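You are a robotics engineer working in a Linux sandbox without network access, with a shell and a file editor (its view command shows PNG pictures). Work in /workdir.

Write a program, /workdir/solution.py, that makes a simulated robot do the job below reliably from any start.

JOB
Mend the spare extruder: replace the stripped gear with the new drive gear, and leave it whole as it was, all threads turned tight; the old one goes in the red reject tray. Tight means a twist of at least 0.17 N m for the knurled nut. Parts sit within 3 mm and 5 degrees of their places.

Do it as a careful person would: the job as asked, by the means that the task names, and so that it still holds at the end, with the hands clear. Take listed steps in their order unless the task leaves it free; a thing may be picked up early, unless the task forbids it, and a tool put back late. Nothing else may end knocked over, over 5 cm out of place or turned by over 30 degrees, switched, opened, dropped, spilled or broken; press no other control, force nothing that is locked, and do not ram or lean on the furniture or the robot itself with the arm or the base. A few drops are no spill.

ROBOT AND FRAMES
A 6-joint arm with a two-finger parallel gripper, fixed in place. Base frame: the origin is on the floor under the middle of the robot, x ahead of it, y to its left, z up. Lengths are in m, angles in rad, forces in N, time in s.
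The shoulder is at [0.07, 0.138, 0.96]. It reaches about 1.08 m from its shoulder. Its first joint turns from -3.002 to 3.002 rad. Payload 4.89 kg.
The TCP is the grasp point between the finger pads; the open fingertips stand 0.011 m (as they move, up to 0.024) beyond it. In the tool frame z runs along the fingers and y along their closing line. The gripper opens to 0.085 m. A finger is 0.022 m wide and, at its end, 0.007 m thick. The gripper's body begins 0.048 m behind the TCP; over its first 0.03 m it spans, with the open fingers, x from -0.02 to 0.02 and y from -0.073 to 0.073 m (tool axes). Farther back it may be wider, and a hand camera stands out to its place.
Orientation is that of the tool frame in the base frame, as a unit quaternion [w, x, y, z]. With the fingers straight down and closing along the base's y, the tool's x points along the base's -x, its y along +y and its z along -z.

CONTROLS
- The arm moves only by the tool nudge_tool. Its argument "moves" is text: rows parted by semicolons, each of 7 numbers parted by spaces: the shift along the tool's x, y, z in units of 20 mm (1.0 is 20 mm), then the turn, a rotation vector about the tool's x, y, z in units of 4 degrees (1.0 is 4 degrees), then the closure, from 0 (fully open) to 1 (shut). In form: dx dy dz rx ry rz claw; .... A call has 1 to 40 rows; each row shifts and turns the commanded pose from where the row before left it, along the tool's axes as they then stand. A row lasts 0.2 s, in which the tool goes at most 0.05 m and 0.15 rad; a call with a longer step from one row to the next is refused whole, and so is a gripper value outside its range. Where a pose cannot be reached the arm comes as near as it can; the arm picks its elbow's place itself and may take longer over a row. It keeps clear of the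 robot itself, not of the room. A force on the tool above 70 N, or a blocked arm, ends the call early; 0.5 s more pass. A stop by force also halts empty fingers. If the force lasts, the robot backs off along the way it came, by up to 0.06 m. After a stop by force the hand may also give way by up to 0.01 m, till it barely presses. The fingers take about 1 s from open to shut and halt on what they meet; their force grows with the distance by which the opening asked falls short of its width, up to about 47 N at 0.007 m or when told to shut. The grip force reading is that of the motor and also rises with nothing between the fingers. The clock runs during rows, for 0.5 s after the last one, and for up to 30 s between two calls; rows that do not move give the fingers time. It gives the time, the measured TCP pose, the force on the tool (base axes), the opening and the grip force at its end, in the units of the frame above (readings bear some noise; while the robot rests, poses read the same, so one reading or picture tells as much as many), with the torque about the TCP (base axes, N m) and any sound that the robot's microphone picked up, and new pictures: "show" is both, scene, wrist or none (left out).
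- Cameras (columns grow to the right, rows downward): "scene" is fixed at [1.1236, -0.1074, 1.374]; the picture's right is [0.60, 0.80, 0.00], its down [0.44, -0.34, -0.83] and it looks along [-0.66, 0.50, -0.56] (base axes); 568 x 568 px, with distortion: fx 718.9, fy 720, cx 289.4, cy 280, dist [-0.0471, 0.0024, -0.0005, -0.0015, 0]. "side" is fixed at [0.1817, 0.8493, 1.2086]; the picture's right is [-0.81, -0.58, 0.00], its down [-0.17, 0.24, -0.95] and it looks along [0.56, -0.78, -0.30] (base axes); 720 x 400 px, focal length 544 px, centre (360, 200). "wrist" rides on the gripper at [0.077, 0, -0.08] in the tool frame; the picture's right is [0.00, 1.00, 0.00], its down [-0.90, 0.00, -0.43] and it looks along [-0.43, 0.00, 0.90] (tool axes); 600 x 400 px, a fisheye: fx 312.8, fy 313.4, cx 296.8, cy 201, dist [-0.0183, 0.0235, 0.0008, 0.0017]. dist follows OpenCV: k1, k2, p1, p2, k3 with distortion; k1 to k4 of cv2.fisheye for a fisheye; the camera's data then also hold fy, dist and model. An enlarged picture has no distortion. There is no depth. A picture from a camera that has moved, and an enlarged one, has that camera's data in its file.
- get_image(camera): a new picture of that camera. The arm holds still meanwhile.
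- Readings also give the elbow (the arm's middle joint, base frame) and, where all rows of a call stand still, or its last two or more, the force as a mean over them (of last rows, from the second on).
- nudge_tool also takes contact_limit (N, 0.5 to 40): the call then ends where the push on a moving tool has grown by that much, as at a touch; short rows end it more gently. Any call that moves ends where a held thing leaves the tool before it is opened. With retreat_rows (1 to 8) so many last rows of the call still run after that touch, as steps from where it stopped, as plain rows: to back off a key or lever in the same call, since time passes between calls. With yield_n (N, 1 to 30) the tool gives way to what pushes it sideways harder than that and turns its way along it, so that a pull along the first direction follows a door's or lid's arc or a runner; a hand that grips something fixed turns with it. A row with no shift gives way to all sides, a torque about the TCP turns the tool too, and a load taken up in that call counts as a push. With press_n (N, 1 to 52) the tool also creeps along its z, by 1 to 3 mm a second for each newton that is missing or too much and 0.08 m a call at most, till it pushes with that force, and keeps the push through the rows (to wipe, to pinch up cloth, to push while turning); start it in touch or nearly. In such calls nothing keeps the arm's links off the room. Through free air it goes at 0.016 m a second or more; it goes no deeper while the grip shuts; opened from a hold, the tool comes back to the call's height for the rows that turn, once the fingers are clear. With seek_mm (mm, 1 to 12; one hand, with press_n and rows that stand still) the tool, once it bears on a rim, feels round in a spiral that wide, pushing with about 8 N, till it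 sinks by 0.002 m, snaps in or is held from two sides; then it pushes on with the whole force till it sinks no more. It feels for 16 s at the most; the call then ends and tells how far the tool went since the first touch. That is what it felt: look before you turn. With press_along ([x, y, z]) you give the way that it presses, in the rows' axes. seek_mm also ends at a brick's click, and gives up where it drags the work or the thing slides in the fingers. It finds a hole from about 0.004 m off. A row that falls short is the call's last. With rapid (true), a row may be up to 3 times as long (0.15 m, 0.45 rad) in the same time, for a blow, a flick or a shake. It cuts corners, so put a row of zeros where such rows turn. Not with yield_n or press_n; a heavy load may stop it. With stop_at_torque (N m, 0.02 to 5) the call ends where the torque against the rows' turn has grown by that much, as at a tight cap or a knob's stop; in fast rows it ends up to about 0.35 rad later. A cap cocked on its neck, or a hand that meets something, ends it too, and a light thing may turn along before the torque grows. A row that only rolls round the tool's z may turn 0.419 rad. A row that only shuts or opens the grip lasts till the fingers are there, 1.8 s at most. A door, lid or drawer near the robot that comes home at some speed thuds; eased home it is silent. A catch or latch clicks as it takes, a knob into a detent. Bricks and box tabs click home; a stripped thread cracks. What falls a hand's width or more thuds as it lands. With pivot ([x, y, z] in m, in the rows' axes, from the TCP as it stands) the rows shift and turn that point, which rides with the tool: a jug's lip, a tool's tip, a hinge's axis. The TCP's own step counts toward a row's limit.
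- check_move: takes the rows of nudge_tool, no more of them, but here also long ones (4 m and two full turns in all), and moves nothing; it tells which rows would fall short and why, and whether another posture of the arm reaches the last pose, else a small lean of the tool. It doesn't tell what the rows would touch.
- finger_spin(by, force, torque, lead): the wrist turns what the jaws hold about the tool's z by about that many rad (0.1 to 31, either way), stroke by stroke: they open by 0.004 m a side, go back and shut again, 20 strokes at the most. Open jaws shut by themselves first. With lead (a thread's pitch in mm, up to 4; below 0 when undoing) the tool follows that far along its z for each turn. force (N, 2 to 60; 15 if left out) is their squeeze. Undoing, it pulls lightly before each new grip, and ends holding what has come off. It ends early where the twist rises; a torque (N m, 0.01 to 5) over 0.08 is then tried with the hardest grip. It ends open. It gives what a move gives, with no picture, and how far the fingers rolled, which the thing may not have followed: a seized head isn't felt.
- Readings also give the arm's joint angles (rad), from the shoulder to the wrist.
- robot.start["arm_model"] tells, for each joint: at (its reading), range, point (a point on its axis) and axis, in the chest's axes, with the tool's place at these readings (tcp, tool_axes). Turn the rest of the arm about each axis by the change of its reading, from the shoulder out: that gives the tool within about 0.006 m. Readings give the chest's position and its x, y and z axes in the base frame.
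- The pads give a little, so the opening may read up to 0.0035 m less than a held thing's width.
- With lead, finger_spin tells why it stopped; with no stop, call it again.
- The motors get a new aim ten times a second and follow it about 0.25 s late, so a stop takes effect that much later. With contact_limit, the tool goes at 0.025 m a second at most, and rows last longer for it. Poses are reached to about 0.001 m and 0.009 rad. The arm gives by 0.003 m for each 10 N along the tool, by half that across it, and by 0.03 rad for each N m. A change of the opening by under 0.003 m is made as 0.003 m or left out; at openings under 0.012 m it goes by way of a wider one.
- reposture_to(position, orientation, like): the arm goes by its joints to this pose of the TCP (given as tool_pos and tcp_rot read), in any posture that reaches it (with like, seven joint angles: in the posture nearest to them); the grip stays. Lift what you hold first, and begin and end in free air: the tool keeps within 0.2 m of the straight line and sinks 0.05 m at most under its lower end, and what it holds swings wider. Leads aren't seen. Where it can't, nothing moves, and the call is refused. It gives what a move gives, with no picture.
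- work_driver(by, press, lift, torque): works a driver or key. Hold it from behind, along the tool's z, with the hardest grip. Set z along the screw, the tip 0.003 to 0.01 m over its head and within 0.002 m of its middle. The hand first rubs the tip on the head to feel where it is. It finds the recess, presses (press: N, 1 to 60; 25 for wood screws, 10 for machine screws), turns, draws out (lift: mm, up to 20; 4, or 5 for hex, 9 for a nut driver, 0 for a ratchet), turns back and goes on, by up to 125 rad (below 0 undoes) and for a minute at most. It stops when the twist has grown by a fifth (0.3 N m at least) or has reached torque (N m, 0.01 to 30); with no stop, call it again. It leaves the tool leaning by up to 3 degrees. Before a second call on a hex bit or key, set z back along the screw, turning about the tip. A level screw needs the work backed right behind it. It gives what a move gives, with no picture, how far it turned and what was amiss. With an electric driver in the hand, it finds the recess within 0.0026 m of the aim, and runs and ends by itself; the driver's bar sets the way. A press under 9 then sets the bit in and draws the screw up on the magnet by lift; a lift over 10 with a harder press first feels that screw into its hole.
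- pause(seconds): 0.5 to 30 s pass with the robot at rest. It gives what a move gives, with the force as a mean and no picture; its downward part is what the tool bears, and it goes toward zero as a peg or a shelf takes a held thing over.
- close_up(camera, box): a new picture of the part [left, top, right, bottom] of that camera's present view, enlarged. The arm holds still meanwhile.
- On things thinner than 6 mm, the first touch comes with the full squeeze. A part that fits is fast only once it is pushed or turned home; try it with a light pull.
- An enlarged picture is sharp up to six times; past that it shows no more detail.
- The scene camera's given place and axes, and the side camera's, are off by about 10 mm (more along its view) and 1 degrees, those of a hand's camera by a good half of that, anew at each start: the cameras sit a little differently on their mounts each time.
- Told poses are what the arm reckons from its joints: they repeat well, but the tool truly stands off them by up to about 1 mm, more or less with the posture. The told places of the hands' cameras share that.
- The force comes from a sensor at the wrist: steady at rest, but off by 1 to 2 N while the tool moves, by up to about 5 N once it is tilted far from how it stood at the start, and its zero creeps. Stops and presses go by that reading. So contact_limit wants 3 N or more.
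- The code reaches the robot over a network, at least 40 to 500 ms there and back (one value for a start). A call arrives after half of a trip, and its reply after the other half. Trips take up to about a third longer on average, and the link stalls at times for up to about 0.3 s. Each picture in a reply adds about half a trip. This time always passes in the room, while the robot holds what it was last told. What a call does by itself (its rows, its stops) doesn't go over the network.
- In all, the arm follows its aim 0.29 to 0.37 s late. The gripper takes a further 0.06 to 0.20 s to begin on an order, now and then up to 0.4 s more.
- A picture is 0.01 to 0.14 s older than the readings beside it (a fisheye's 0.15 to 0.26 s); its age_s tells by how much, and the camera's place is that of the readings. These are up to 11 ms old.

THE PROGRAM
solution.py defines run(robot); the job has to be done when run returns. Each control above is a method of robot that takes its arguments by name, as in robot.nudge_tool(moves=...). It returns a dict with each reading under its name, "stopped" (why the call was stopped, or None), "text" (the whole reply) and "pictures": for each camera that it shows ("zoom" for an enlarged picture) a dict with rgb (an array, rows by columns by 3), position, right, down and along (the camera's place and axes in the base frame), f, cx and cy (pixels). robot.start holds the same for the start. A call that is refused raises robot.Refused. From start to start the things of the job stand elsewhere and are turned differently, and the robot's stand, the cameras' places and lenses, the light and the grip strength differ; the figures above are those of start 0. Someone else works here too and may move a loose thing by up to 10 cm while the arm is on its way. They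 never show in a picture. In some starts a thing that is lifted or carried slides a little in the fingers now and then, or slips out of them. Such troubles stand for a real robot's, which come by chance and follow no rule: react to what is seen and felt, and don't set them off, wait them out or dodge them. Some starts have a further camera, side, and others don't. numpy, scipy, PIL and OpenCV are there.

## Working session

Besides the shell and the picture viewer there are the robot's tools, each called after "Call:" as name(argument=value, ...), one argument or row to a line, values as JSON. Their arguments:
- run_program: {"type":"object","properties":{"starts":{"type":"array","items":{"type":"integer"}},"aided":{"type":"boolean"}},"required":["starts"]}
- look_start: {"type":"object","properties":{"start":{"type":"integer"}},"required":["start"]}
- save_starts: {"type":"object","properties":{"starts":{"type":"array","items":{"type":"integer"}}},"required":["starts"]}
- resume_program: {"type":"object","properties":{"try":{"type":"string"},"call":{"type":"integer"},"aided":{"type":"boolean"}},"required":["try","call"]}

Start 0 reads:
time_s: 0.0
tool_pos: [0.5519, 0.098, 1.086]
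tcp_rot: [0.001, -0.001, 1.0, -0.001]
ft_force: [0.0, 0.0, 0.0]
torque: [0.0, 0.0, 0.0]
gripper_width: 0.0853
finger_force: 0.1
joint angles: [-0.073, -0.012, 0.0, 1.728, 1.717, 1.571, -0.075]
elbow: [0.056, 0.007, 1.385]
chest position: [0.0001, -0.0, 0.96]
chest axes: [[1.0, 0.0004, 0.0], [-0.0004, 1.0, 0.0], [0.0, 0.0, 1.0]]
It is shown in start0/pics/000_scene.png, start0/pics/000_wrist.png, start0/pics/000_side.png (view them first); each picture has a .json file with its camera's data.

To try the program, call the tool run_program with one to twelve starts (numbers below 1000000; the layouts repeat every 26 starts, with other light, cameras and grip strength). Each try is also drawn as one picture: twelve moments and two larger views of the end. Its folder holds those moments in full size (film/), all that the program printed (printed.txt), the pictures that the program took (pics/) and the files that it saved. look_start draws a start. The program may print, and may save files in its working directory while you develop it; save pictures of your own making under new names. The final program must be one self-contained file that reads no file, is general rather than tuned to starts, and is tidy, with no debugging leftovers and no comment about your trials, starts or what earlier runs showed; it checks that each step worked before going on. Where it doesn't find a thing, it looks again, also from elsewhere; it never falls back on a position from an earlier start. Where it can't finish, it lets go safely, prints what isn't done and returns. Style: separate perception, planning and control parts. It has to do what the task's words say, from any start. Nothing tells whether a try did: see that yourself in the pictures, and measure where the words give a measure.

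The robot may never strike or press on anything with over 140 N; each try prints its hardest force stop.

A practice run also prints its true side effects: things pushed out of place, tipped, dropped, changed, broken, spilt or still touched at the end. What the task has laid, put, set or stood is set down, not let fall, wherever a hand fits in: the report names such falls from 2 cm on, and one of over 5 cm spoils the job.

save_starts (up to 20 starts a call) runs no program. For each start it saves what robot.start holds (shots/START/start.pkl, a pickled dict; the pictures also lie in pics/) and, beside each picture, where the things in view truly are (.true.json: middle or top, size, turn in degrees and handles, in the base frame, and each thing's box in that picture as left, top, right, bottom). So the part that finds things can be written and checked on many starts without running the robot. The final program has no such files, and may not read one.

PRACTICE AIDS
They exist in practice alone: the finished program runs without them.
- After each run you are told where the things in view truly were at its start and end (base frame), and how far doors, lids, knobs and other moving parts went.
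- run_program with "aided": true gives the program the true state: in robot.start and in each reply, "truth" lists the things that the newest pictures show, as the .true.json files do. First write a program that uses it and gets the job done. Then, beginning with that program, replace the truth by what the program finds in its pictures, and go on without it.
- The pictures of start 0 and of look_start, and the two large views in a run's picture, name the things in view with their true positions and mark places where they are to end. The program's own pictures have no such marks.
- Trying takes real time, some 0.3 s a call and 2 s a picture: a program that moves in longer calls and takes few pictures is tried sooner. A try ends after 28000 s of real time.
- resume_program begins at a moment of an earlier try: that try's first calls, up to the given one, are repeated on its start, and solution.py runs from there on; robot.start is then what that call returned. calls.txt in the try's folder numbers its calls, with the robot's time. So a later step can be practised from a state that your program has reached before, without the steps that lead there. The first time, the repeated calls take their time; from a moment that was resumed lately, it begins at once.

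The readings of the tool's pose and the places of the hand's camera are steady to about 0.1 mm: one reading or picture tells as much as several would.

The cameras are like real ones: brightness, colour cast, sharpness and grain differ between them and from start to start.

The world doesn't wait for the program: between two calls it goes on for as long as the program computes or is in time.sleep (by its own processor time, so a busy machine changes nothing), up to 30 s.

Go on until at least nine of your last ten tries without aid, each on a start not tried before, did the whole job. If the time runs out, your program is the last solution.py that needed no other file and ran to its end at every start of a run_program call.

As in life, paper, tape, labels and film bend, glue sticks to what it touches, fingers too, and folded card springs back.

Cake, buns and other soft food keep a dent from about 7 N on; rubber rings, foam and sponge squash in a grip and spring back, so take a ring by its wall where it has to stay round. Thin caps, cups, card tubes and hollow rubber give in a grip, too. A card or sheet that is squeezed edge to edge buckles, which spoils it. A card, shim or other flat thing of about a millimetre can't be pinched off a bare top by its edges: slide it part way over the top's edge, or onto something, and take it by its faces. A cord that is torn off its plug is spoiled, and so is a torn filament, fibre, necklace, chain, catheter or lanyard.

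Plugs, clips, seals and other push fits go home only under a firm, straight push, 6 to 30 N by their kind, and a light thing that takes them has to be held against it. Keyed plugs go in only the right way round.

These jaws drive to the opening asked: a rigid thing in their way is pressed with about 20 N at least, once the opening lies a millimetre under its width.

```bash
cd /workdir; ls -laR . | head -50; cat start0/pics/*.json; nproc; free -g; python3 -c "import cv2, numpy, scipy; print(cv2.__version__, numpy.__version__, scipy.__version__)"
```

```text
.:
total 16
drwxr-xr-x  4 agent agent 4096 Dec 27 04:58 .
drwxr-xr-x 22 root  root  4096 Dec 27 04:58 ..
drwxr-xr-x  2 agent agent 4096 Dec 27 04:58 pics
drwxr-xr-x  3 agent agent 4096 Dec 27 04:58 start0

./pics:
total 8
drwxr-xr-x 2 agent agent 4096 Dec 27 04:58 .
drwxr-xr-x 4 agent agent 4096 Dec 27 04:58 ..

./start0:
total 12
drwxr-xr-x 3 agent agent 4096 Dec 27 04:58 .
drwxr-xr-x 4 agent agent 4096 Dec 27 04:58 ..
drwxr-xr-x 2 agent agent 4096 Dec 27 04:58 pics

./start0/pics:
total 1384
drwxr-xr-x 2 agent agent   4096 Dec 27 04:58 .
drwxr-xr-x 3 agent agent   4096 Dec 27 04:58 ..
-rw-r--r-- 1 agent agent    276 Jan  1  1970 000_scene.json
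-rw-r--r-- 1 agent agent 529391 Jan  1  1970 000_scene.png
-rw-r--r-- 1 agent agent    198 Jan  1  1970 000_side.json
-rw-r--r-- 1 agent agent 500508 Jan  1  1970 000_side.png
-rw-r--r-- 1 agent agent    271 Jan  1  1970 000_wrist.json
-rw-r--r-- 1 agent agent 356941 Jan  1  1970 000_wrist.png
{"position": [1.1236, -0.1074, 1.374], "right": [0.603, 0.7978, 0.0], "down": [0.4441, -0.3357, -0.8307], "along": [-0.6627, 0.5009, -0.5567], "f": 718.9, "cx": 289.4, "cy": 280.0, "fy": 720.0, "dist": [-0.0471, 0.0024, -0.0005, -0.0015, 0], "model": "radial", "age_s": 0.041}{"position": [0.1817, 0.8493, 1.2086], "right": [-0.8133, -0.5818, 0.0], "down": [-0.1747, 0.2442, -0.9539], "along": [0.555, -0.7758, -0.3003], "f": 544.3, "cx": 360.0, "cy": 200.0, "age_s": 0.017}{"position": [0.4747, 0.0978, 1.1663], "right": [0.0002, 1.0, 0.0007], "down": [0.9014, -0.0004, 0.4328], "along": [0.4328, 0.0005, -0.9014], "f": 312.8, "cx": 296.8, "cy": 201.0, "fy": 313.4, "dist": [-0.0183, 0.0235, 0.0008, 0.0017], "model": "fisheye", "age_s": 0.192}2
               total        used        free      shared  buff/cache   available
Mem:               3           0           3           0           0           3
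Swap:              0           0           0
4.12.0 2.3.5 1.16.1
```

View /workdir/start0/pics/000_scene.png

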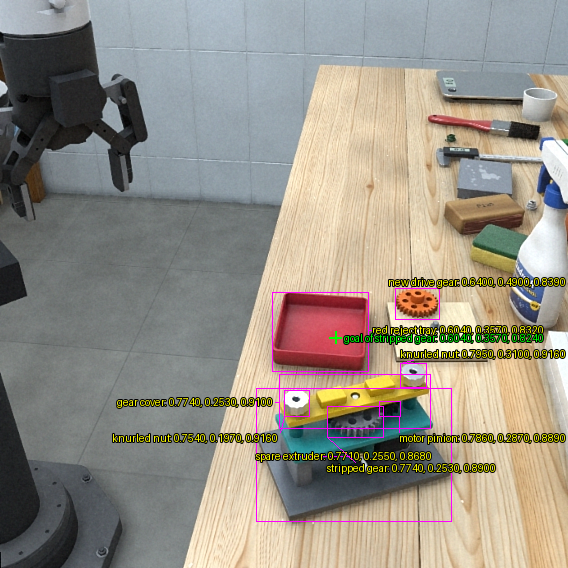

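View /workdir/start0/pics/000_wrist.png

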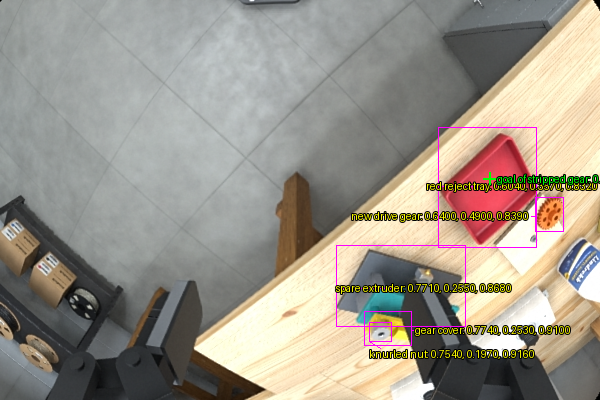

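View /workdir/start0/pics/000_side.png

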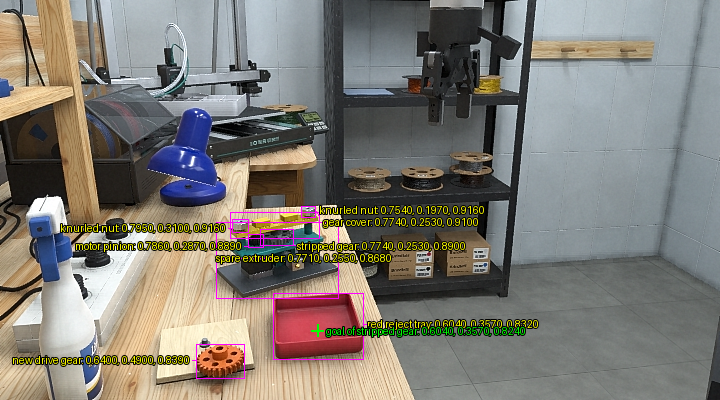

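Call:
save_starts(
  starts=[0,1,2,3,4,5,6,7,8,9,10,11,12],
)

```text
shots/0: start.pkl, pics/000_scene.true.json, pics/000_wrist.true.json, pics/000_side.true.json
shots/1: start.pkl, pics/000_scene.true.json, pics/000_wrist.true.json, pics/000_side.true.json
shots/2: start.pkl, pics/000_scene.true.json, pics/000_wrist.true.json, pics/000_side.true.json
shots/3: start.pkl, pics/000_scene.true.json, pics/000_wrist.true.json, pics/000_side.true.json
shots/4: start.pkl, pics/000_scene.true.json, pics/000_wrist.true.json, pics/000_side.true.json
shots/5: start.pkl, pics/000_scene.true.json, pics/000_wrist.true.json, pics/000_side.true.json
shots/6: start.pkl, pics/000_scene.true.json, pics/000_wrist.true.json, pics/000_side.true.json
shots/7: start.pkl, pics/000_scene.true.json, pics/000_wrist.true.json, pics/000_side.true.json
shots/8: start.pkl, pics/000_scene.true.json, pics/000_wrist.true.json, pics/000_side.true.json
shots/9: start.pkl, pics/000_scene.true.json, pics/000_wrist.true.json, pics/000_side.true.json
shots/10: start.pkl, pics/000_scene.true.json, pics/000_wrist.true.json, pics/000_side.true.json
shots/11: start.pkl, pics/000_scene.true.json, pics/000_wrist.true.json, pics/000_side.true.json
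shots/12: start.pkl, pics/000_scene.true.json, pics/000_wrist.true.json, pics/000_side.true.json
```

```bash
cd /workdir; ls -R shots/0; cat shots/0/pics/000_scene.true.json; python3 -c "
import pickle
s=pickle.load(open('shots/0/start.pkl','rb'))
for k,v in s.items():
    if k=='pictures':
        for c,p in v.items(): print(c,{a:(b if a!='rgb' else b.shape) for a,b in p.items()})
    else: print(k,v)
"
```

```text
shots/0:
pics
start.pkl

shots/0/pics:
000_scene.json
000_scene.png
000_scene.true.json
000_side.json
000_side.png
000_side.true.json
000_wrist.json
000_wrist.png
000_wrist.true.json
{"time_s": 0.0, "things": [{"name": "spare extruder", "centre": [0.771, 0.255, 0.868], "size": [0.17, 0.117, 0.097], "yaw": -110.0, "tilt": 0, "foot_top_z": [0.82, 0.917], "box": [256, 388, 451, 521]}, {"name": "motor pinion", "centre": [0.786, 0.287, 0.889], "size": [0.023, 0.022, 0.018], "yaw": -92.0, "tilt": 0, "foot_top_z": [0.88, 0.898], "box": [379, 401, 400, 416]}, {"name": "new drive gear", "centre": [0.64, 0.49, 0.839], "size": [0.055, 0.055, 0.021], "yaw": -1.0, "tilt": 0, "foot_top_z": [0.829, 0.85], "box": [395, 288, 439, 319]}, {"name": "gear cover", "centre": [0.774, 0.253, 0.91], "size": [0.144, 0.028, 0.017], "yaw": -110.0, "tilt": 0, "foot_top_z": [0.902, 0.919], "box": [279, 374, 430, 428]}, {"name": "knurled nut", "centre": [0.795, 0.31, 0.916], "size": [0.024, 0.024, 0.014], "yaw": -110.0, "tilt": 0, "foot_top_z": [0.909, 0.923], "box": [400, 363, 426, 387]}, {"name": "knurled nut", "centre": [0.754, 0.197, 0.916], "size": [0.024, 0.024, 0.014], "yaw": -110.0, "tilt": 0, "foot_top_z": [0.909, 0.923], "box": [284, 390, 309, 416]}, {"name": "stripped gear", "centre": [0.774, 0.253, 0.89], "size": [0.055, 0.055, 0.021], "yaw": -110.0, "tilt": 0, "foot_top_z": [0.88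, 0.901], "box": [327, 406, 383, 437]}, {"name": "red reject tray", "top": [0.604, 0.357, 0.824], "size": [0.11, 0.1], "yaw": -45.0}, {"name": "red reject tray", "centre": [0.604, 0.357, 0.832], "size": [0.12, 0.11, 0.024], "yaw": -45.0, "tilt": 0, "foot_top_z": [0.82, 0.844], "box": [272, 292, 368, 371]}]}stopped None
text time_s: 0.0
tool_pos: [0.5519, 0.098, 1.086]
tcp_rot: [0.001, -0.001, 1.0, -0.001]
ft_force: [0.0, 0.0, 0.0]
torque: [0.0, 0.0, 0.0]
gripper_width: 0.0853
finger_force: 0.1
joint angles: [-0.073, -0.012, 0.0, 1.728, 1.717, 1.571, -0.075]
elbow: [0.056, 0.007, 1.385]
chest position: [0.0001, -0.0, 0.96]
chest axes: [[1.0, 0.0004, 0.0], [-0.0004, 1.0, 0.0], [0.0, 0.0, 1.0]]
time_s 0.0
tool_pos [0.5519, 0.098, 1.086]
tcp_rot [0.001, -0.001, 1.0, -0.001]
ft_force [0.0, 0.0, 0.0]
torque [0.0, 0.0, 0.0]
gripper_width 0.0853
finger_force 0.1
joint angles [-0.073, -0.012, 0.0, 1.728, 1.717, 1.571, -0.075]
elbow [0.056, 0.007, 1.385]
chest position [0.0001, -0.0, 0.96]
chest axes [[1.0, 0.0004, 0.0], [-0.0004, 1.0, 0.0], [0.0, 0.0, 1.0]]
scene {'position': array([ 1.1236, -0.1074,  1.374 ]), 'right': array([0.603 , 0.7978, 0.    ]), 'down': array([ 0.4441, -0.3357, -0.8307]), 'along': array([-0.6627,  0.5009, -0.5567]), 'f': 718.9, 'cx': 289.4, 'cy': 280.0, 'fy': 720.0, 'dist': array([-0.0471,  0.0024, -0.0005, -0.0015,  0.    ]), 'model': 'radial', 'age_s': 0.041, 'rgb': (568, 568, 3)}
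wrist {'position': array([0.4747, 0.0978, 1.1663]), 'right': array([2.e-04, 1.e+00, 7.e-04]), 'down': array([ 9.014e-01, -4.000e-04,  4.328e-01]), 'along': array([ 4.328e-01,  5.000e-04, -9.014e-01]), 'f': 312.8, 'cx': 296.8, 'cy': 201.0, 'fy': 313.4, 'dist': array([-0.0183,  0.0235,  0.0008,  0.0017]), 'model': 'fisheye', 'age_s': 0.192, 'rgb': (400, 600, 3)}
side {'position': array([0.1817, 0.8493, 1.2086]), 'right': array([-0.8133, -0.5818,  0.    ]), 'down': array([-0.1747,  0.2442, -0.9539]), 'along': array([ 0.555 , -0.7758, -0.3003]), 'f': 544.3, 'cx': 360.0, 'cy': 200.0, 'age_s': 0.017, 'rgb': (400, 720, 3)}
arm_model {'at': [-0.074, -0.01152, 0.0, 1.72805, 1.71758, 1.57167, -0.07453], 'range': [[-2.96706, 2.96706], [-1.65806, 1.95477], [0.0, 0.0], [0.03491, 2.86234], [-1.15192, 4.76475], [-2.96706, 2.96706], [-3.05433, 3.05433]], 'point': [[0.06, 0.0, 0.0], [0.0702, 0.1376, 0.0], [0.0702, 0.1376, 0.0], [0.0557, 0.0073, 0.425], [0.4424, -0.0214, 0.368], [0.4518, 0.1053, 0.368], [0.5517, 0.0978, 0.2682]], 'axis': [[0.0, 0.0, 1.0], [0.074, 0.9973, 0.0], [0.0, 0.0, 0.0], [0.074, 0.9973, 0.0], [-0.074, -0.9973, 0.0], [-0.9973, 0.074, -0.0011], [0.001, -0.0009, -1.0]], 'slides': [False, False, False, False, False, False, False], 'tcp': [0.5518, 0.0977, 0.1261], 'tool_axes': [[-1.0, -0.0006, -0.001], [-0.0006, 1.0, -0.0009], [0.001, -0.0009, -1.0]]}
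```

Call:
save_starts(
  starts=[13,14,15,16,17,18,19,20,21,22,23,24,25],
)

```text
shots/13: start.pkl, pics/000_scene.true.json, pics/000_wrist.true.json, pics/000_side.true.json
shots/14: start.pkl, pics/000_scene.true.json, pics/000_wrist.true.json, pics/000_side.true.json
shots/15: start.pkl, pics/000_scene.true.json, pics/000_wrist.true.json, pics/000_side.true.json
shots/16: start.pkl, pics/000_scene.true.json, pics/000_wrist.true.json, pics/000_side.true.json
shots/17: start.pkl, pics/000_scene.true.json, pics/000_wrist.true.json, pics/000_side.true.json
shots/18: start.pkl, pics/000_scene.true.json, pics/000_wrist.true.json, pics/000_side.true.json
shots/19: start.pkl, pics/000_scene.true.json, pics/000_wrist.true.json, pics/000_side.true.json
shots/20: start.pkl, pics/000_scene.true.json, pics/000_wrist.true.json, pics/000_side.true.json
shots/21: start.pkl, pics/000_scene.true.json, pics/000_wrist.true.json, pics/000_side.true.json
shots/22: start.pkl, pics/000_scene.true.json, pics/000_wrist.true.json, pics/000_side.true.json
shots/23: start.pkl, pics/000_scene.true.json, pics/000_wrist.true.json, pics/000_side.true.json
shots/24: start.pkl, pics/000_scene.true.json, pics/000_wrist.true.json, pics/000_side.true.json
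shots/25: start.pkl, pics/000_scene.true.json, pics/000_wrist.true.json, pics/000_side.true.json
```

```bash
cd /workdir; cat > /tmp/a.py <<'E'
import pickle, json, numpy as np
from PIL import Image
for i in range(26):
    s=pickle.load(open(f'shots/{i}/start.pkl','rb'))
    print(i,s['tool_pos'],s['tcp_rot'],s['joint angles'],s['chest position'], list(s['pictures']), s['pictures']['scene']['position'], s['pictures']['scene']['rgb'].shape, s['pictures']['scene']['f'])
    seen={}
    for c in ['scene','side','wrist']:
        try: t=json.load(open(f'shots/{i}/pics/000_{c}.true.json'))
        except: continue
        for th in t['things']:
            k=(th['name'],tuple(th.get('centre',th.get('top'))))
            seen.setdefault(k,(th,[]))[1].append(c)
    for k,(th,c) in seen.items():
        if 'top' in th: continue
        print('    ',k,th['size'],th['yaw'],th.get('foot_top_z'),c)
E
python3 /tmp/a.py
```

```text
0 [0.5519, 0.098, 1.086] [0.001, -0.001, 1.0, -0.001] [-0.073, -0.012, 0.0, 1.728, 1.717, 1.571, -0.075] [0.0001, -0.0, 0.96] ['scene', 'wrist', 'side'] [ 1.1236 -0.1074  1.374 ] (568, 568, 3) 718.9
     ('spare extruder', (0.771, 0.255, 0.868)) [0.17, 0.117, 0.097] -110.0 [0.82, 0.917] ['scene', 'side', 'wrist']
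     ('motor pinion', (0.786, 0.287, 0.889)) [0.023, 0.022, 0.018] -92.0 [0.88, 0.898] ['scene', 'side', 'wrist']
     ('new drive gear', (0.64, 0.49, 0.839)) [0.055, 0.055, 0.021] -1.0 [0.829, 0.85] ['scene', 'side', 'wrist']
     ('gear cover', (0.774, 0.253, 0.91)) [0.144, 0.028, 0.017] -110.0 [0.902, 0.919] ['scene', 'side', 'wrist']
     ('knurled nut', (0.795, 0.31, 0.916)) [0.024, 0.024, 0.014] -110.0 [0.909, 0.923] ['scene', 'side', 'wrist']
     ('knurled nut', (0.754, 0.197, 0.916)) [0.024, 0.024, 0.014] -110.0 [0.909, 0.923] ['scene', 'side', 'wrist']
     ('stripped gear', (0.774, 0.253, 0.89)) [0.055, 0.055, 0.021] -110.0 [0.88, 0.901] ['scene', 'side', 'wrist']
     ('red reject tray', (0.604, 0.357, 0.832)) [0.12, 0.11, 0.024] -45.0 [0.82, 0.844] ['scene', 'side', 'wrist']
1 [0.6261, -0.0572, 1.0977] [0.0, 0.0, 1.0, 0.0] [-0.339, 0.148, 0.0, 1.525, 1.674, 1.571, -0.339] [-0.0001, 0.0, 0.96] ['scene', 'wrist', 'side'] [ 1.2035 -0.1115  1.3956] (568, 568, 3) 541.7
     ('spare extruder', (0.797, 0.253, 0.868)) [0.17, 0.117, 0.097] 15.0 [0.82, 0.917] ['scene', 'side', 'wrist']
     ('motor pinion', (0.762, 0.247, 0.889)) [0.023, 0.022, 0.018] 33.0 [0.88, 0.898] ['scene', 'side', 'wrist']
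     ('new drive gear', (0.772, 0.475, 0.838)) [0.055, 0.055, 0.021] 150.0 [0.818, 0.857] ['scene', 'side', 'wrist']
     ('gear cover', (0.796, 0.256, 0.91)) [0.144, 0.028, 0.017] 15.0 [0.902, 0.919] ['scene', 'side', 'wrist']
     ('knurled nut', (0.738, 0.24, 0.916)) [0.024, 0.024, 0.014] 15.0 [0.909, 0.923] ['scene', 'side', 'wrist']
     ('knurled nut', (0.854, 0.272, 0.916)) [0.024, 0.024, 0.014] 15.0 [0.909, 0.923] ['scene', 'side', 'wrist']
     ('stripped gear', (0.796, 0.256, 0.89)) [0.055, 0.055, 0.021] 15.0 [0.88, 0.901] ['scene', 'side', 'wrist']
2 [0.5144, -0.1075, 1.1811] [0.0, 0.0, 1.0, -0.001] [-0.524, -0.101, 0.0, 1.569, 1.47, 1.571, -0.524] [-0.0001, 0.0001, 0.96] ['scene', 'wrist', 'side'] [ 0.6526 -0.429   1.5278] (568, 568, 3) 678.9
     ('spare extruder', (0.831, 0.191, 0.868)) [0.17, 0.117, 0.097] -52.0 [0.82, 0.917] ['scene', 'side', 'wrist']
     ('motor pinion', (0.812, 0.222, 0.889)) [0.023, 0.022, 0.018] -34.0 [0.88, 0.898] ['scene', 'side', 'wrist']
     ('new drive gear', (0.897, 0.311, 0.83)) [0.055, 0.055, 0.021] -180.0 [0.82, 0.841] ['scene', 'side', 'wrist']
     ('gear cover', (0.834, 0.193, 0.91)) [0.144, 0.028, 0.017] -52.0 [0.902, 0.919] ['scene', 'side', 'wrist']
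     ('knurled nut', (0.797, 0.24, 0.916)) [0.024, 0.024, 0.014] -52.0 [0.909, 0.923] ['scene', 'side', 'wrist']
     ('knurled nut', (0.871, 0.146, 0.916)) [0.024, 0.024, 0.014] -52.0 [0.909, 0.923] ['scene', 'side', 'wrist']
     ('stripped gear', (0.834, 0.193, 0.89)) [0.055, 0.055, 0.021] -52.0 [0.88, 0.901] ['scene', 'side', 'wrist']
3 [0.4768, -0.2513, 1.1416] [0.0, 0.0, 1.0, 0.0] [-0.822, -0.058, 0.0, 1.63, 1.573, 1.571, -0.822] [0.0001, -0.0, 0.96] ['scene', 'wrist', 'side'] [ 0.4988 -0.3856  1.6824] (568, 568, 3) 718.9
     ('spare extruder', (0.883, 0.164, 0.868)) [0.17, 0.117, 0.097] -51.0 [0.82, 0.917] ['scene', 'side', 'wrist']
     ('motor pinion', (0.863, 0.195, 0.889)) [0.023, 0.022, 0.018] -33.0 [0.88, 0.898] ['scene', 'side', 'wrist']
     ('new drive gear', (0.852, 0.335, 0.83)) [0.055, 0.055, 0.021] 42.0 [0.82, 0.841] ['scene', 'side', 'wrist']
     ('gear cover', (0.885, 0.166, 0.91)) [0.144, 0.028, 0.017] -51.0 [0.902, 0.919] ['scene', 'side', 'wrist']
     ('knurled nut', (0.848, 0.213, 0.916)) [0.024, 0.024, 0.014] -51.0 [0.909, 0.923] ['scene', 'side', 'wrist']
     ('knurled nut', (0.923, 0.12, 0.916)) [0.024, 0.024, 0.014] -51.0 [0.909, 0.923] ['scene', 'side', 'wrist']
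     ('stripped gear', (0.885, 0.166, 0.89)) [0.055, 0.055, 0.021] -51.0 [0.88, 0.901] ['scene', 'side', 'wrist']
4 [0.3084, 0.4485, 1.1816] [-0.003, 0.001, 1.0, -0.001] [0.799, 0.014, 0.0, 1.457, 1.466, 1.567, 0.801] [-0.0001, 0.0001, 0.9599] ['scene', 'wrist', 'side'] [ 0.3437 -0.2068  1.5732] (568, 568, 3) 697.6
     ('spare extruder', (0.793, 0.301, 0.868)) [0.17, 0.117, 0.097] -34.0 [0.82, 0.917] ['scene', 'side', 'wrist']
     ('motor pinion', (0.765, 0.324, 0.889)) [0.023, 0.022, 0.018] -16.0 [0.88, 0.898] ['scene', 'side', 'wrist']
     ('new drive gear', (0.603, 0.446, 0.841)) [0.055, 0.055, 0.021] 51.0 [0.828, 0.854] ['scene', 'side', 'wrist']
     ('gear cover', (0.795, 0.304, 0.91)) [0.144, 0.028, 0.017] -34.0 [0.902, 0.919] ['scene', 'side', 'wrist']
     ('knurled nut', (0.745, 0.338, 0.916)) [0.024, 0.024, 0.014] -34.0 [0.909, 0.923] ['scene', 'side', 'wrist']
     ('knurled nut', (0.844, 0.27, 0.916)) [0.024, 0.024, 0.014] -34.0 [0.909, 0.923] ['scene', 'side', 'wrist']
     ('stripped gear', (0.795, 0.304, 0.89)) [0.055, 0.055, 0.021] -34.0 [0.88, 0.901] ['scene', 'side', 'wrist']Traceback (most recent call last):
  File "/tmp/a.py", line 15, in <module>
    print('    ',k,th['size'],th['yaw'],th.get('foot_top_z'),c)
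                   ~~^^^^^^^^
KeyError: 'size'
```

```bash
cd /workdir; mkdir -p v; cat > /tmp/b.py <<'E'
import pickle, json, numpy as np
from PIL import Image
import cv2
ims=[]
for i in range(26):
    s=pickle.load(open(f'shots/{i}/start.pkl','rb'))
    im=s['pictures']['scene']['rgb']
    im=cv2.resize(im,(480,480),interpolation=cv2.INTER_AREA)
    cv2.putText(im,str(i),(5,25),0,1,(255,0,0),2)
    ims.append(im)
ims+= [np.zeros_like(ims[0])]*10
for k in range(3):
    Image.fromarray(np.vstack([np.hstack(ims[k*12+r*4:k*12+r*4+4]) for r in range(3)])).save(f'v/scenes{k}.png')
E
python3 /tmp/b.py
```

```text
(no output)
```

```bash
cd /workdir; sed -i "s/th\['size'\],th\['yaw'\],th.get('foot_top_z'),c/th.get('size'),th.get('yaw'),th.get('tilt'),th.get('foot_top_z'),''.join(x[1] for x in c), th if 'size' not in th else ''/" /tmp/a.py; python3 /tmp/a.py | grep -v -e pinion -e 'gear cover' -e 'knurled'
```

```text
0 [0.5519, 0.098, 1.086] [0.001, -0.001, 1.0, -0.001] [-0.073, -0.012, 0.0, 1.728, 1.717, 1.571, -0.075] [0.0001, -0.0, 0.96] ['scene', 'wrist', 'side'] [ 1.1236 -0.1074  1.374 ] (568, 568, 3) 718.9
     ('spare extruder', (0.771, 0.255, 0.868)) [0.17, 0.117, 0.097] -110.0 0 [0.82, 0.917] cir 
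     ('new drive gear', (0.64, 0.49, 0.839)) [0.055, 0.055, 0.021] -1.0 0 [0.829, 0.85] cir 
     ('stripped gear', (0.774, 0.253, 0.89)) [0.055, 0.055, 0.021] -110.0 0 [0.88, 0.901] cir 
     ('red reject tray', (0.604, 0.357, 0.832)) [0.12, 0.11, 0.024] -45.0 0 [0.82, 0.844] cir 
1 [0.6261, -0.0572, 1.0977] [0.0, 0.0, 1.0, 0.0] [-0.339, 0.148, 0.0, 1.525, 1.674, 1.571, -0.339] [-0.0001, 0.0, 0.96] ['scene', 'wrist', 'side'] [ 1.2035 -0.1115  1.3956] (568, 568, 3) 541.7
     ('spare extruder', (0.797, 0.253, 0.868)) [0.17, 0.117, 0.097] 15.0 0 [0.82, 0.917] cir 
     ('new drive gear', (0.772, 0.475, 0.838)) [0.055, 0.055, 0.021] 150.0 17 [0.818, 0.857] cir 
     ('stripped gear', (0.796, 0.256, 0.89)) [0.055, 0.055, 0.021] 15.0 0 [0.88, 0.901] cir 
2 [0.5144, -0.1075, 1.1811] [0.0, 0.0, 1.0, -0.001] [-0.524, -0.101, 0.0, 1.569, 1.47, 1.571, -0.524] [-0.0001, 0.0001, 0.96] ['scene', 'wrist', 'side'] [ 0.6526 -0.429   1.5278] (568, 568, 3) 678.9
     ('spare extruder', (0.831, 0.191, 0.868)) [0.17, 0.117, 0.097] -52.0 0 [0.82, 0.917] cir 
     ('new drive gear', (0.897, 0.311, 0.83)) [0.055, 0.055, 0.021] -180.0 0 [0.82, 0.841] cir 
     ('stripped gear', (0.834, 0.193, 0.89)) [0.055, 0.055, 0.021] -52.0 0 [0.88, 0.901] cir 
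3 [0.4768, -0.2513, 1.1416] [0.0, 0.0, 1.0, 0.0] [-0.822, -0.058, 0.0, 1.63, 1.573, 1.571, -0.822] [0.0001, -0.0, 0.96] ['scene', 'wrist', 'side'] [ 0.4988 -0.3856  1.6824] (568, 568, 3) 718.9
     ('spare extruder', (0.883, 0.164, 0.868)) [0.17, 0.117, 0.097] -51.0 0 [0.82, 0.917] cir 
     ('new drive gear', (0.852, 0.335, 0.83)) [0.055, 0.055, 0.021] 42.0 0 [0.82, 0.841] cir 
     ('stripped gear', (0.885, 0.166, 0.89)) [0.055, 0.055, 0.021] -51.0 0 [0.88, 0.901] cir 
4 [0.3084, 0.4485, 1.1816] [-0.003, 0.001, 1.0, -0.001] [0.799, 0.014, 0.0, 1.457, 1.466, 1.567, 0.801] [-0.0001, 0.0001, 0.9599] ['scene', 'wrist', 'side'] [ 0.3437 -0.2068  1.5732] (568, 568, 3) 697.6
     ('spare extruder', (0.793, 0.301, 0.868)) [0.17, 0.117, 0.097] -34.0 0 [0.82, 0.917] cir 
     ('new drive gear', (0.603, 0.446, 0.841)) [0.055, 0.055, 0.021] 51.0 3 [0.828, 0.854] cir 
     ('stripped gear', (0.795, 0.304, 0.89)) [0.055, 0.055, 0.021] -34.0 0 [0.88, 0.901] cir 
     ('spray bottle trigger', (0.667, 0.596, 1.0)) None None None None cir {'name': 'spray bottle trigger', 'centre': [0.667, 0.596, 1.0], 'handles': [[0.661, 0.599, 0.995]], 'moves': 'turns', 'axis': [-0.52, -0.86, 0.0], 'pivot': [0.67, 0.593, 1.023], 'now': -0.0, 'shut_open': [0.0, 20.0], 'box': [238, 164, 248, 190]}
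5 [0.4909, 0.0323, 1.1544] [0.0, -0.001, 1.0, 0.0] [-0.241, -0.19, 0.0, 1.712, 1.524, 1.571, -0.241] [-0.0, 0.0, 0.96] ['scene', 'wrist', 'side'] [ 0.8662 -0.3142  1.4798] (568, 568, 3) 632.0
     ('spare extruder', (0.763, 0.195, 0.868)) [0.17, 0.117, 0.097] -20.0 0 [0.82, 0.917] cir 
     ('new drive gear', (0.722, 0.505, 0.841)) [0.055, 0.055, 0.021] -78.0 3 [0.828, 0.854] cir 
     ('stripped gear', (0.764, 0.198, 0.89)) [0.055, 0.055, 0.021] -20.0 0 [0.88, 0.901] cir 
6 [0.5176, -0.1416, 1.1032] [0.0, 0.0, 1.0, 0.0] [-0.583, -0.072, 0.0, 1.742, 1.67, 1.571, -0.583] [0.0, -0.0002, 0.96] ['scene', 'wrist', 'side'] [ 0.8228 -0.3126  1.579 ] (568, 568, 3) 582.8
     ('spare extruder', (0.738, 0.403, 0.868)) [0.17, 0.117, 0.097] -37.0 0 [0.82, 0.917] cir 
     ('new drive gear', (0.641, 0.306, 0.83)) [0.055, 0.055, 0.021] -48.0 0 [0.82, 0.841] cir 
     ('stripped gear', (0.74, 0.406, 0.89)) [0.055, 0.055, 0.021] -37.0 0 [0.88, 0.901] cir 
7 [0.6196, -0.0271, 1.1336] [0.0, 0.0, 1.0, 0.0] [-0.29, 0.122, 0.0, 1.464, 1.587, 1.571, -0.29] [0.0, 0.0002, 0.9599] ['scene', 'wrist', 'side'] [0.7902 0.9216 1.8459] (568, 568, 3) 713.7
     ('spare extruder', (0.925, 0.097, 0.868)) [0.17, 0.117, 0.097] -15.0 0 [0.82, 0.917] cir 
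     ('new drive gear', (0.811, 0.211, 0.831)) [0.055, 0.055, 0.021] -140.0 0 [0.82, 0.841] cir 
     ('stripped gear', (0.926, 0.1, 0.89)) [0.055, 0.055, 0.021] -15.0 0 [0.88, 0.901] cir 
     ('red reject tray', (0.64, 0.251, 0.832)) [0.12, 0.11, 0.024] -45.0 0 [0.82, 0.844] cir 
8 [0.4903, 0.1126, 1.1691] [0.0, -0.001, 1.0, 0.001] [-0.051, -0.159, 0.0, 1.649, 1.491, 1.569, -0.052] [-0.0001, 0.0001, 0.9599] ['scene', 'wrist', 'side'] [0.2754 0.5197 1.6437] (568, 568, 3) 649.8
     ('spare extruder', (0.844, 0.267, 0.868)) [0.17, 0.117, 0.097] -62.0 0 [0.82, 0.917] cir 
     ('new drive gear', (0.665, 0.345, 0.83)) [0.055, 0.055, 0.021] -131.0 0 [0.82, 0.841] cir 
     ('stripped gear', (0.847, 0.268, 0.89)) [0.055, 0.055, 0.021] -62.0 0 [0.88, 0.901] cir 
     ('red reject tray', (0.569, 0.393, 0.832)) [0.12, 0.11, 0.024] -45.0 0 [0.82, 0.844] cir 
9 [0.3621, 0.4281, 1.1297] [0.0, 0.0, 1.0, 0.0] [0.698, 0.035, 0.0, 1.569, 1.604, 1.571, 0.698] [-0.0, -0.0003, 0.9599] ['scene', 'wrist', 'side'] [ 0.5563 -0.1515  1.5987] (568, 568, 3) 585.3
     ('spare extruder', (0.741, 0.209, 0.868)) [0.17, 0.117, 0.097] -47.0 0 [0.82, 0.917] cir 
     ('new drive gear', (0.813, 0.406, 0.839)) [0.055, 0.055, 0.021] 114.0 0 [0.829, 0.85] cir 
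     ('stripped gear', (0.743, 0.211, 0.89)) [0.055, 0.055, 0.021] -47.0 0 [0.88, 0.901] cir 
     ('spray bottle trigger', (0.667, 0.596, 1.0)) None None None None cir {'name': 'spray bottle trigger', 'centre': [0.667, 0.596, 1.0], 'handles': [[0.661, 0.599, 0.995]], 'moves': 'turns', 'axis': [-0.52, -0.86, 0.0], 'pivot': [0.67, 0.593, 1.023], 'now': -0.0, 'shut_open': [0.0, 20.0], 'box': [348, 117, 358, 138]}
     ('red reject tray', (0.569, 0.322, 0.832)) [0.12, 0.11, 0.024] -45.0 0 [0.82, 0.844] cir 
     ('alcohol spray bottle', (0.693, 0.58, 0.932)) [0.099, 0.052, 0.225] -31.0 0 [0.82, 1.045] cir 
     ('sanding block', (0.506, 0.711, 0.835)) [0.11, 0.062, 0.03] 67.0 0 [0.82, 0.85] cir 
     ('sponge', (0.601, 0.651, 0.836)) None None None None cir {'name': 'sponge', 'centre': [0.601, 0.651, 0.836], 'corners': [[0.635, 0.692, 0.823], [0.549, 0.666, 0.823], [0.567, 0.609, 0.837], [0.653, 0.635, 0.849]], 'top_z': 0.852, 'box': [281, 154, 339, 199]}
10 [0.5026, 0.2305, 1.1084] [-0.001, 0.0, 1.0, 0.0] [0.208, -0.023, 0.0, 1.681, 1.656, 1.571, 0.208] [0.0001, 0.0002, 0.9601] ['scene', 'wrist', 'side'] [ 0.3454 -0.59    1.5502] (568, 568, 3) 718.9
     ('spare extruder', (0.871, 0.299, 0.868)) [0.17, 0.117, 0.097] -46.0 0 [0.82, 0.917] cir 
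     ('new drive gear', (0.998, 0.346, 0.83)) [0.055, 0.055, 0.021] 143.0 0 [0.82, 0.841] cir 
     ('stripped gear', (0.874, 0.302, 0.89)) [0.055, 0.055, 0.021] -46.0 0 [0.88, 0.901] cir 
     ('red reject tray', (0.711, 0.392, 0.832)) [0.12, 0.11, 0.024] -45.0 0 [0.82, 0.844] cir 
11 [0.3593, 0.2741, 1.1527] [0.0, 0.0, 1.0, 0.0] [0.405, -0.258, 0.0, 1.768, 1.51, 1.571, 0.407] [-0.0001, -0.0002, 0.9601] ['scene', 'wrist', 'side'] [1.1784 0.3303 1.5717] (568, 568, 3) 580.5
     ('spare extruder', (0.847, 0.166, 0.868)) [0.17, 0.117, 0.097] -40.0 0 [0.82, 0.917] cir 
     ('new drive gear', (0.797, 0.322, 0.839)) [0.055, 0.055, 0.021] 128.0 0 [0.829, 0.85] cir 
     ('stripped gear', (0.849, 0.168, 0.89)) [0.055, 0.055, 0.021] -40.0 0 [0.88, 0.901] cir 
     ('red reject tray', (0.605, 0.286, 0.832)) [0.12, 0.11, 0.024] -45.0 0 [0.82, 0.844] cir 
12 [0.3107, 0.4221, 1.0782] [0.0, 0.0, 1.0, 0.0] [0.759, -0.033, 0.0, 1.77, 1.737, 1.571, 0.759] [0.0, 0.0, 0.9599] ['scene', 'wrist', 'side'] [ 0.705  -0.3584  1.5396] (568, 568, 3) 513.6
     ('spare extruder', (0.917, 0.148, 0.868)) [0.17, 0.117, 0.097] -43.0 0 [0.82, 0.917] cir 
     ('new drive gear', (0.834, 0.281, 0.83)) [0.055, 0.055, 0.021] 18.0 0 [0.82, 0.841] cir 
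     ('stripped gear', (0.92, 0.151, 0.89)) [0.055, 0.055, 0.021] -43.0 0 [0.88, 0.901] cir 
     ('red reject tray', (0.675, 0.357, 0.832)) [0.12, 0.11, 0.024] -45.0 0 [0.82, 0.844] cir 
13 [0.5006, 0.2471, 1.1124] [0.001, -0.001, 1.0, 0.0] [0.243, -0.01, 0.0, 1.66, 1.649, 1.571, 0.241] [-0.0, -0.0001, 0.9599] ['scene', 'wrist', 'side'] [ 0.3453 -0.307   1.4262] (568, 568, 3) 571.7
     ('spare extruder', (0.796, 0.16, 0.868)) [0.17, 0.117, 0.097] -48.0 0 [0.82, 0.917] cir 
     ('new drive gear', (0.592, 0.306, 0.837)) [0.055, 0.055, 0.021] 77.0 14 [0.819, 0.854] cir 
     ('stripped gear', (0.799, 0.162, 0.89)) [0.055, 0.055, 0.021] -48.0 0 [0.88, 0.901] cir 
     ('parts board', (0.597, 0.396, 0.829)) [0.11, 0.11, 0.018] -48.0 0 [0.82, 0.838] cir 
     ('spray bottle trigger', (0.702, 0.631, 1.0)) None None None None cir {'name': 'spray bottle trigger', 'centre': [0.702, 0.631, 1.0], 'handles': [[0.696, 0.634, 0.995]], 'moves': 'turns', 'axis': [-0.52, -0.86, 0.0], 'pivot': [0.706, 0.629, 1.023], 'now': -0.0, 'shut_open': [0.0, 20.0], 'box': [243, 182, 250, 204]}
14 [0.4998, 0.3119, 1.0964] [0.0, -0.001, 1.0, 0.001] [0.365, 0.077, 0.0, 1.611, 1.688, 1.569, 0.363] [0.0003, -0.0001, 0.9601] ['scene', 'wrist', 'side'] [ 0.5256 -0.2809  1.5195] (568, 568, 3) 566.1
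     ('spare extruder', (0.869, 0.146, 0.868)) [0.17, 0.117, 0.097] -22.0 0 [0.82, 0.917] cir 
     ('new drive gear', (0.926, 0.303, 0.83)) [0.055, 0.055, 0.021] 155.0 0 [0.82, 0.841] cir 
     ('stripped gear', (0.87, 0.15, 0.89)) [0.055, 0.055, 0.021] -22.0 0 [0.88, 0.901] cir 
     ('red reject tray', (0.689, 0.254, 0.832)) [0.12, 0.11, 0.024] -47.0 0 [0.82, 0.844] cir 
     ('parts board', (0.739, 0.421, 0.829)) [0.11, 0.11, 0.018] -45.0 0 [0.82, 0.838] cir 
     ('spray bottle trigger', (0.737, 0.596, 1.0)) None None None None cir {'name': 'spray bottle trigger', 'centre': [0.737, 0.596, 1.0], 'handles': [[0.732, 0.599, 0.995]], 'moves': 'turns', 'axis': [-0.52, -0.86, 0.0], 'pivot': [0.741, 0.593, 1.023], 'now': -0.0, 'shut_open': [0.0, 20.0], 'box': [241, 143, 248, 165]}
     ('alcohol spray bottle', (0.764, 0.58, 0.932)) [0.099, 0.052, 0.225] -31.0 0 [0.82, 1.045] cir 
15 [0.3548, 0.3104, 1.1256] [0.0, 0.0, 1.0, 0.0] [0.492, -0.202, 0.0, 1.796, 1.593, 1.571, 0.494] [-0.0, 0.0002, 0.9599] ['scene', 'wrist', 'side'] [ 0.3879 -0.5602  1.7282] (568, 568, 3) 718.9
     ('spare extruder', (0.855, 0.199, 0.868)) [0.17, 0.117, 0.097] -31.0 0 [0.82, 0.917] cir 
     ('new drive gear', (0.821, 0.476, 0.835)) [0.055, 0.055, 0.021] -162.0 11 [0.818, 0.853] cir 
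     ('stripped gear', (0.857, 0.202, 0.89)) [0.055, 0.055, 0.021] -31.0 0 [0.88, 0.901] cir 
     ('red reject tray', (0.64, 0.322, 0.832)) [0.12, 0.11, 0.024] -45.0 0 [0.82, 0.844] cir 
16 [0.3888, 0.3368, 1.1789] [0.0, 0.0, 1.0, 0.0] [0.51, -0.093, 0.0, 1.567, 1.475, 1.571, 0.51] [0.0001, 0.0001, 0.9599] ['scene', 'wrist', 'side'] [ 0.7642 -0.1402  1.5981] (568, 568, 3) 582.0
     ('spare extruder', (0.836, 0.284, 0.868)) [0.17, 0.117, 0.097] -41.0 0 [0.82, 0.917] cir 
     ('new drive gear', (0.735, 0.454, 0.83)) [0.055, 0.055, 0.021] -53.0 0 [0.82, 0.841] cir 
     ('stripped gear', (0.839, 0.287, 0.89)) [0.055, 0.055, 0.021] -41.0 0 [0.88, 0.901] cir 
     ('red reject tray', (0.569, 0.463, 0.832)) [0.12, 0.11, 0.024] -45.0 0 [0.82, 0.844] cir 
17 [0.3583, 0.3064, 1.1658] [0.0, 0.0, 1.0, 0.0] [0.48, -0.201, 0.0, 1.691, 1.491, 1.571, 0.48] [0.0, -0.0001, 0.9599] ['scene', 'wrist', 'side'] [ 0.8867 -0.4169  1.4206] (568, 568, 3) 658.7
     ('spare extruder', (0.835, 0.132, 0.868)) [0.17, 0.117, 0.097] -38.0 0 [0.82, 0.917] cir 
     ('new drive gear', (0.884, 0.256, 0.83)) [0.055, 0.055, 0.021] 149.0 0 [0.82, 0.841] cir 
     ('stripped gear', (0.837, 0.134, 0.89)) [0.055, 0.055, 0.021] -38.0 0 [0.88, 0.901] cir 
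18 [0.292, 0.4714, 1.0805] [0.0, 0.001, 1.0, 0.0] [0.855, 0.049, 0.0, 1.681, 1.73, 1.571, 0.857] [-0.0001, 0.0001, 0.9601] ['scene', 'wrist', 'side'] [ 0.5235 -0.1891  1.6155] (568, 568, 3) 558.3
     ('spare extruder', (0.751, 0.24, 0.868)) [0.17, 0.117, 0.097] -15.0 0 [0.82, 0.917] cir 
     ('new drive gear', (0.881, 0.331, 0.83)) [0.055, 0.055, 0.021] -103.0 0 [0.82, 0.841] cir 
     ('stripped gear', (0.752, 0.244, 0.89)) [0.055, 0.055, 0.021] -15.0 0 [0.88, 0.901] cir 
     ('red reject tray', (0.605, 0.357, 0.832)) [0.12, 0.11, 0.024] -45.0 0 [0.82, 0.844] cir 
     ('sanding block', (0.541, 0.746, 0.835)) [0.11, 0.062, 0.03] 67.0 0 [0.82, 0.85] cir 
     ('spray bottle trigger', (0.702, 0.631, 1.0)) None None None None cir {'name': 'spray bottle trigger', 'centre': [0.702, 0.631, 1.0], 'handles': [[0.696, 0.634, 0.995]], 'moves': 'turns', 'axis': [-0.52, -0.86, 0.0], 'pivot': [0.706, 0.629, 1.023], 'now': -0.0, 'shut_open': [0.0, 20.0], 'box': [323, 122, 331, 141]}
19 [0.4203, -0.1615, 1.1215] [0.0, 0.0, 1.0, 0.0] [-0.768, -0.288, 0.0, 1.869, 1.581, 1.571, -0.768] [-0.0001, -0.0002, 0.9602] ['scene', 'wrist', 'side'] [1.1815 0.036  1.6802] (568, 568, 3) 487.1
     ('spare extruder', (0.925, 0.164, 0.868)) [0.17, 0.117, 0.097] -62.0 0 [0.82, 0.917] cir 
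     ('new drive gear', (0.703, 0.49, 0.835)) [0.055, 0.055, 0.021] 35.0 11 [0.818, 0.852] cir 
     ('stripped gear', (0.928, 0.166, 0.89)) [0.055, 0.055, 0.021] -62.0 0 [0.88, 0.901] cir 
20 [0.5586, 0.0845, 1.1622] [0.0, 0.0, 1.0, 0.0] [-0.101, -0.009, 0.0, 1.531, 1.52, 1.571, -0.101] [0.0001, 0.0001, 0.96] ['scene', 'wrist', 'side'] [ 0.7868 -0.5412  1.7373] (568, 568, 3) 718.9
     ('spare extruder', (0.783, 0.22, 0.868)) [0.17, 0.117, 0.097] -31.0 0 [0.82, 0.917] cir 
     ('new drive gear', (0.82, 0.391, 0.835)) [0.055, 0.055, 0.021] 117.0 10 [0.819, 0.851] cir 
     ('stripped gear', (0.784, 0.223, 0.89)) [0.055, 0.055, 0.021] -31.0 0 [0.88, 0.901] cir 
     ('red reject tray', (0.604, 0.357, 0.832)) [0.12, 0.11, 0.024] -45.0 0 [0.82, 0.844] cir 
21 [0.319, 0.295, 1.1392] [0.0, -0.001, 1.0, 0.0] [0.501, -0.293, 0.0, 1.827, 1.532, 1.571, 0.499] [0.0001, 0.0, 0.9598] ['scene', 'wrist', 'side'] [ 0.8543 -0.2329  1.4998] (568, 568, 3) 708.7
     ('spare extruder', (0.735, 0.275, 0.868)) [0.17, 0.117, 0.097] -51.0 0 [0.82, 0.917] cir 
     ('new drive gear', (0.721, 0.536, 0.839)) [0.055, 0.055, 0.021] -144.0 0 [0.829, 0.85] cir 
     ('stripped gear', (0.737, 0.277, 0.89)) [0.055, 0.055, 0.021] -51.0 0 [0.88, 0.901] cir 
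     ('red reject tray', (0.569, 0.392, 0.832)) [0.12, 0.11, 0.024] -45.0 0 [0.82, 0.844] cir 
22 [0.2626, 0.4951, 1.1866] [0.0, 0.0, 1.0, 0.0] [0.929, 0.066, 0.0, 1.389, 1.457, 1.571, 0.929] [0.0001, 0.0001, 0.9599] ['scene', 'wrist', 'side'] [ 0.6861 -0.1018  1.5929] (568, 568, 3) 639.7
     ('spare extruder', (0.733, 0.336, 0.868)) [0.17, 0.117, 0.097] -45.0 0 [0.82, 0.917] cir 
     ('new drive gear', (0.712, 0.548, 0.839)) [0.055, 0.055, 0.021] 135.0 0 [0.829, 0.85] cir 
     ('stripped gear', (0.735, 0.338, 0.89)) [0.055, 0.055, 0.021] -45.0 0 [0.88, 0.901] cir 
23 [0.387, 0.3987, 1.1634] [0.001, 0.0, 1.0, 0.0] [0.621, 0.014, 0.0, 1.504, 1.52, 1.573, 0.621] [-0.0001, -0.0, 0.9599] ['scene', 'wrist', 'side'] [0.8697 0.8287 1.5912] (568, 568, 3) 612.7
     ('spare extruder', (0.792, 0.323, 0.868)) [0.17, 0.117, 0.097] -5.0 0 [0.82, 0.917] cir 
     ('new drive gear', (0.804, 0.544, 0.839)) [0.055, 0.055, 0.021] 11.0 0 [0.829, 0.85] cir 
     ('stripped gear', (0.793, 0.326, 0.89)) [0.055, 0.055, 0.021] -5.0 0 [0.88, 0.901] cir 
     ('red reject tray', (0.605, 0.428, 0.832)) [0.12, 0.11, 0.024] -45.0 0 [0.82, 0.844] cir 
24 [0.5562, -0.0679, 1.1359] [0.0, 0.0, 1.0, 0.0] [-0.407, -0.021, 0.0, 1.609, 1.588, 1.571, -0.407] [0.0, 0.0001, 0.9599] ['scene', 'wrist', 'side'] [ 1.078  -0.4159  1.8974] (568, 568, 3) 718.9
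     ('spare extruder', (0.914, 0.204, 0.868)) [0.17, 0.117, 0.097] -11.0 0 [0.82, 0.917] cir 
     ('new drive gear', (0.869, 0.41, 0.83)) [0.055, 0.055, 0.021] -107.0 0 [0.82, 0.841] cir 
     ('stripped gear', (0.914, 0.208, 0.89)) [0.055, 0.055, 0.021] -11.0 0 [0.88, 0.901] cir 
25 [0.5982, -0.0565, 1.1781] [-0.001, -0.001, 1.0, 0.0] [-0.354, 0.08, 0.0, 1.396, 1.477, 1.573, -0.356] [0.0001, 0.0001, 0.9601] ['scene', 'wrist', 'side'] [ 0.9544 -0.425   1.884 ] (568, 568, 3) 718.9
     ('spare extruder', (0.741, 0.453, 0.868)) [0.17, 0.117, 0.097] -17.0 0 [0.82, 0.917] cir 
     ('new drive gear', (0.527, 0.511, 0.83)) [0.055, 0.055, 0.021] 139.0 0 [0.82, 0.841] cir 
     ('stripped gear', (0.742, 0.456, 0.89)) [0.055, 0.055, 0.021] -17.0 0 [0.88, 0.901] cir 
```

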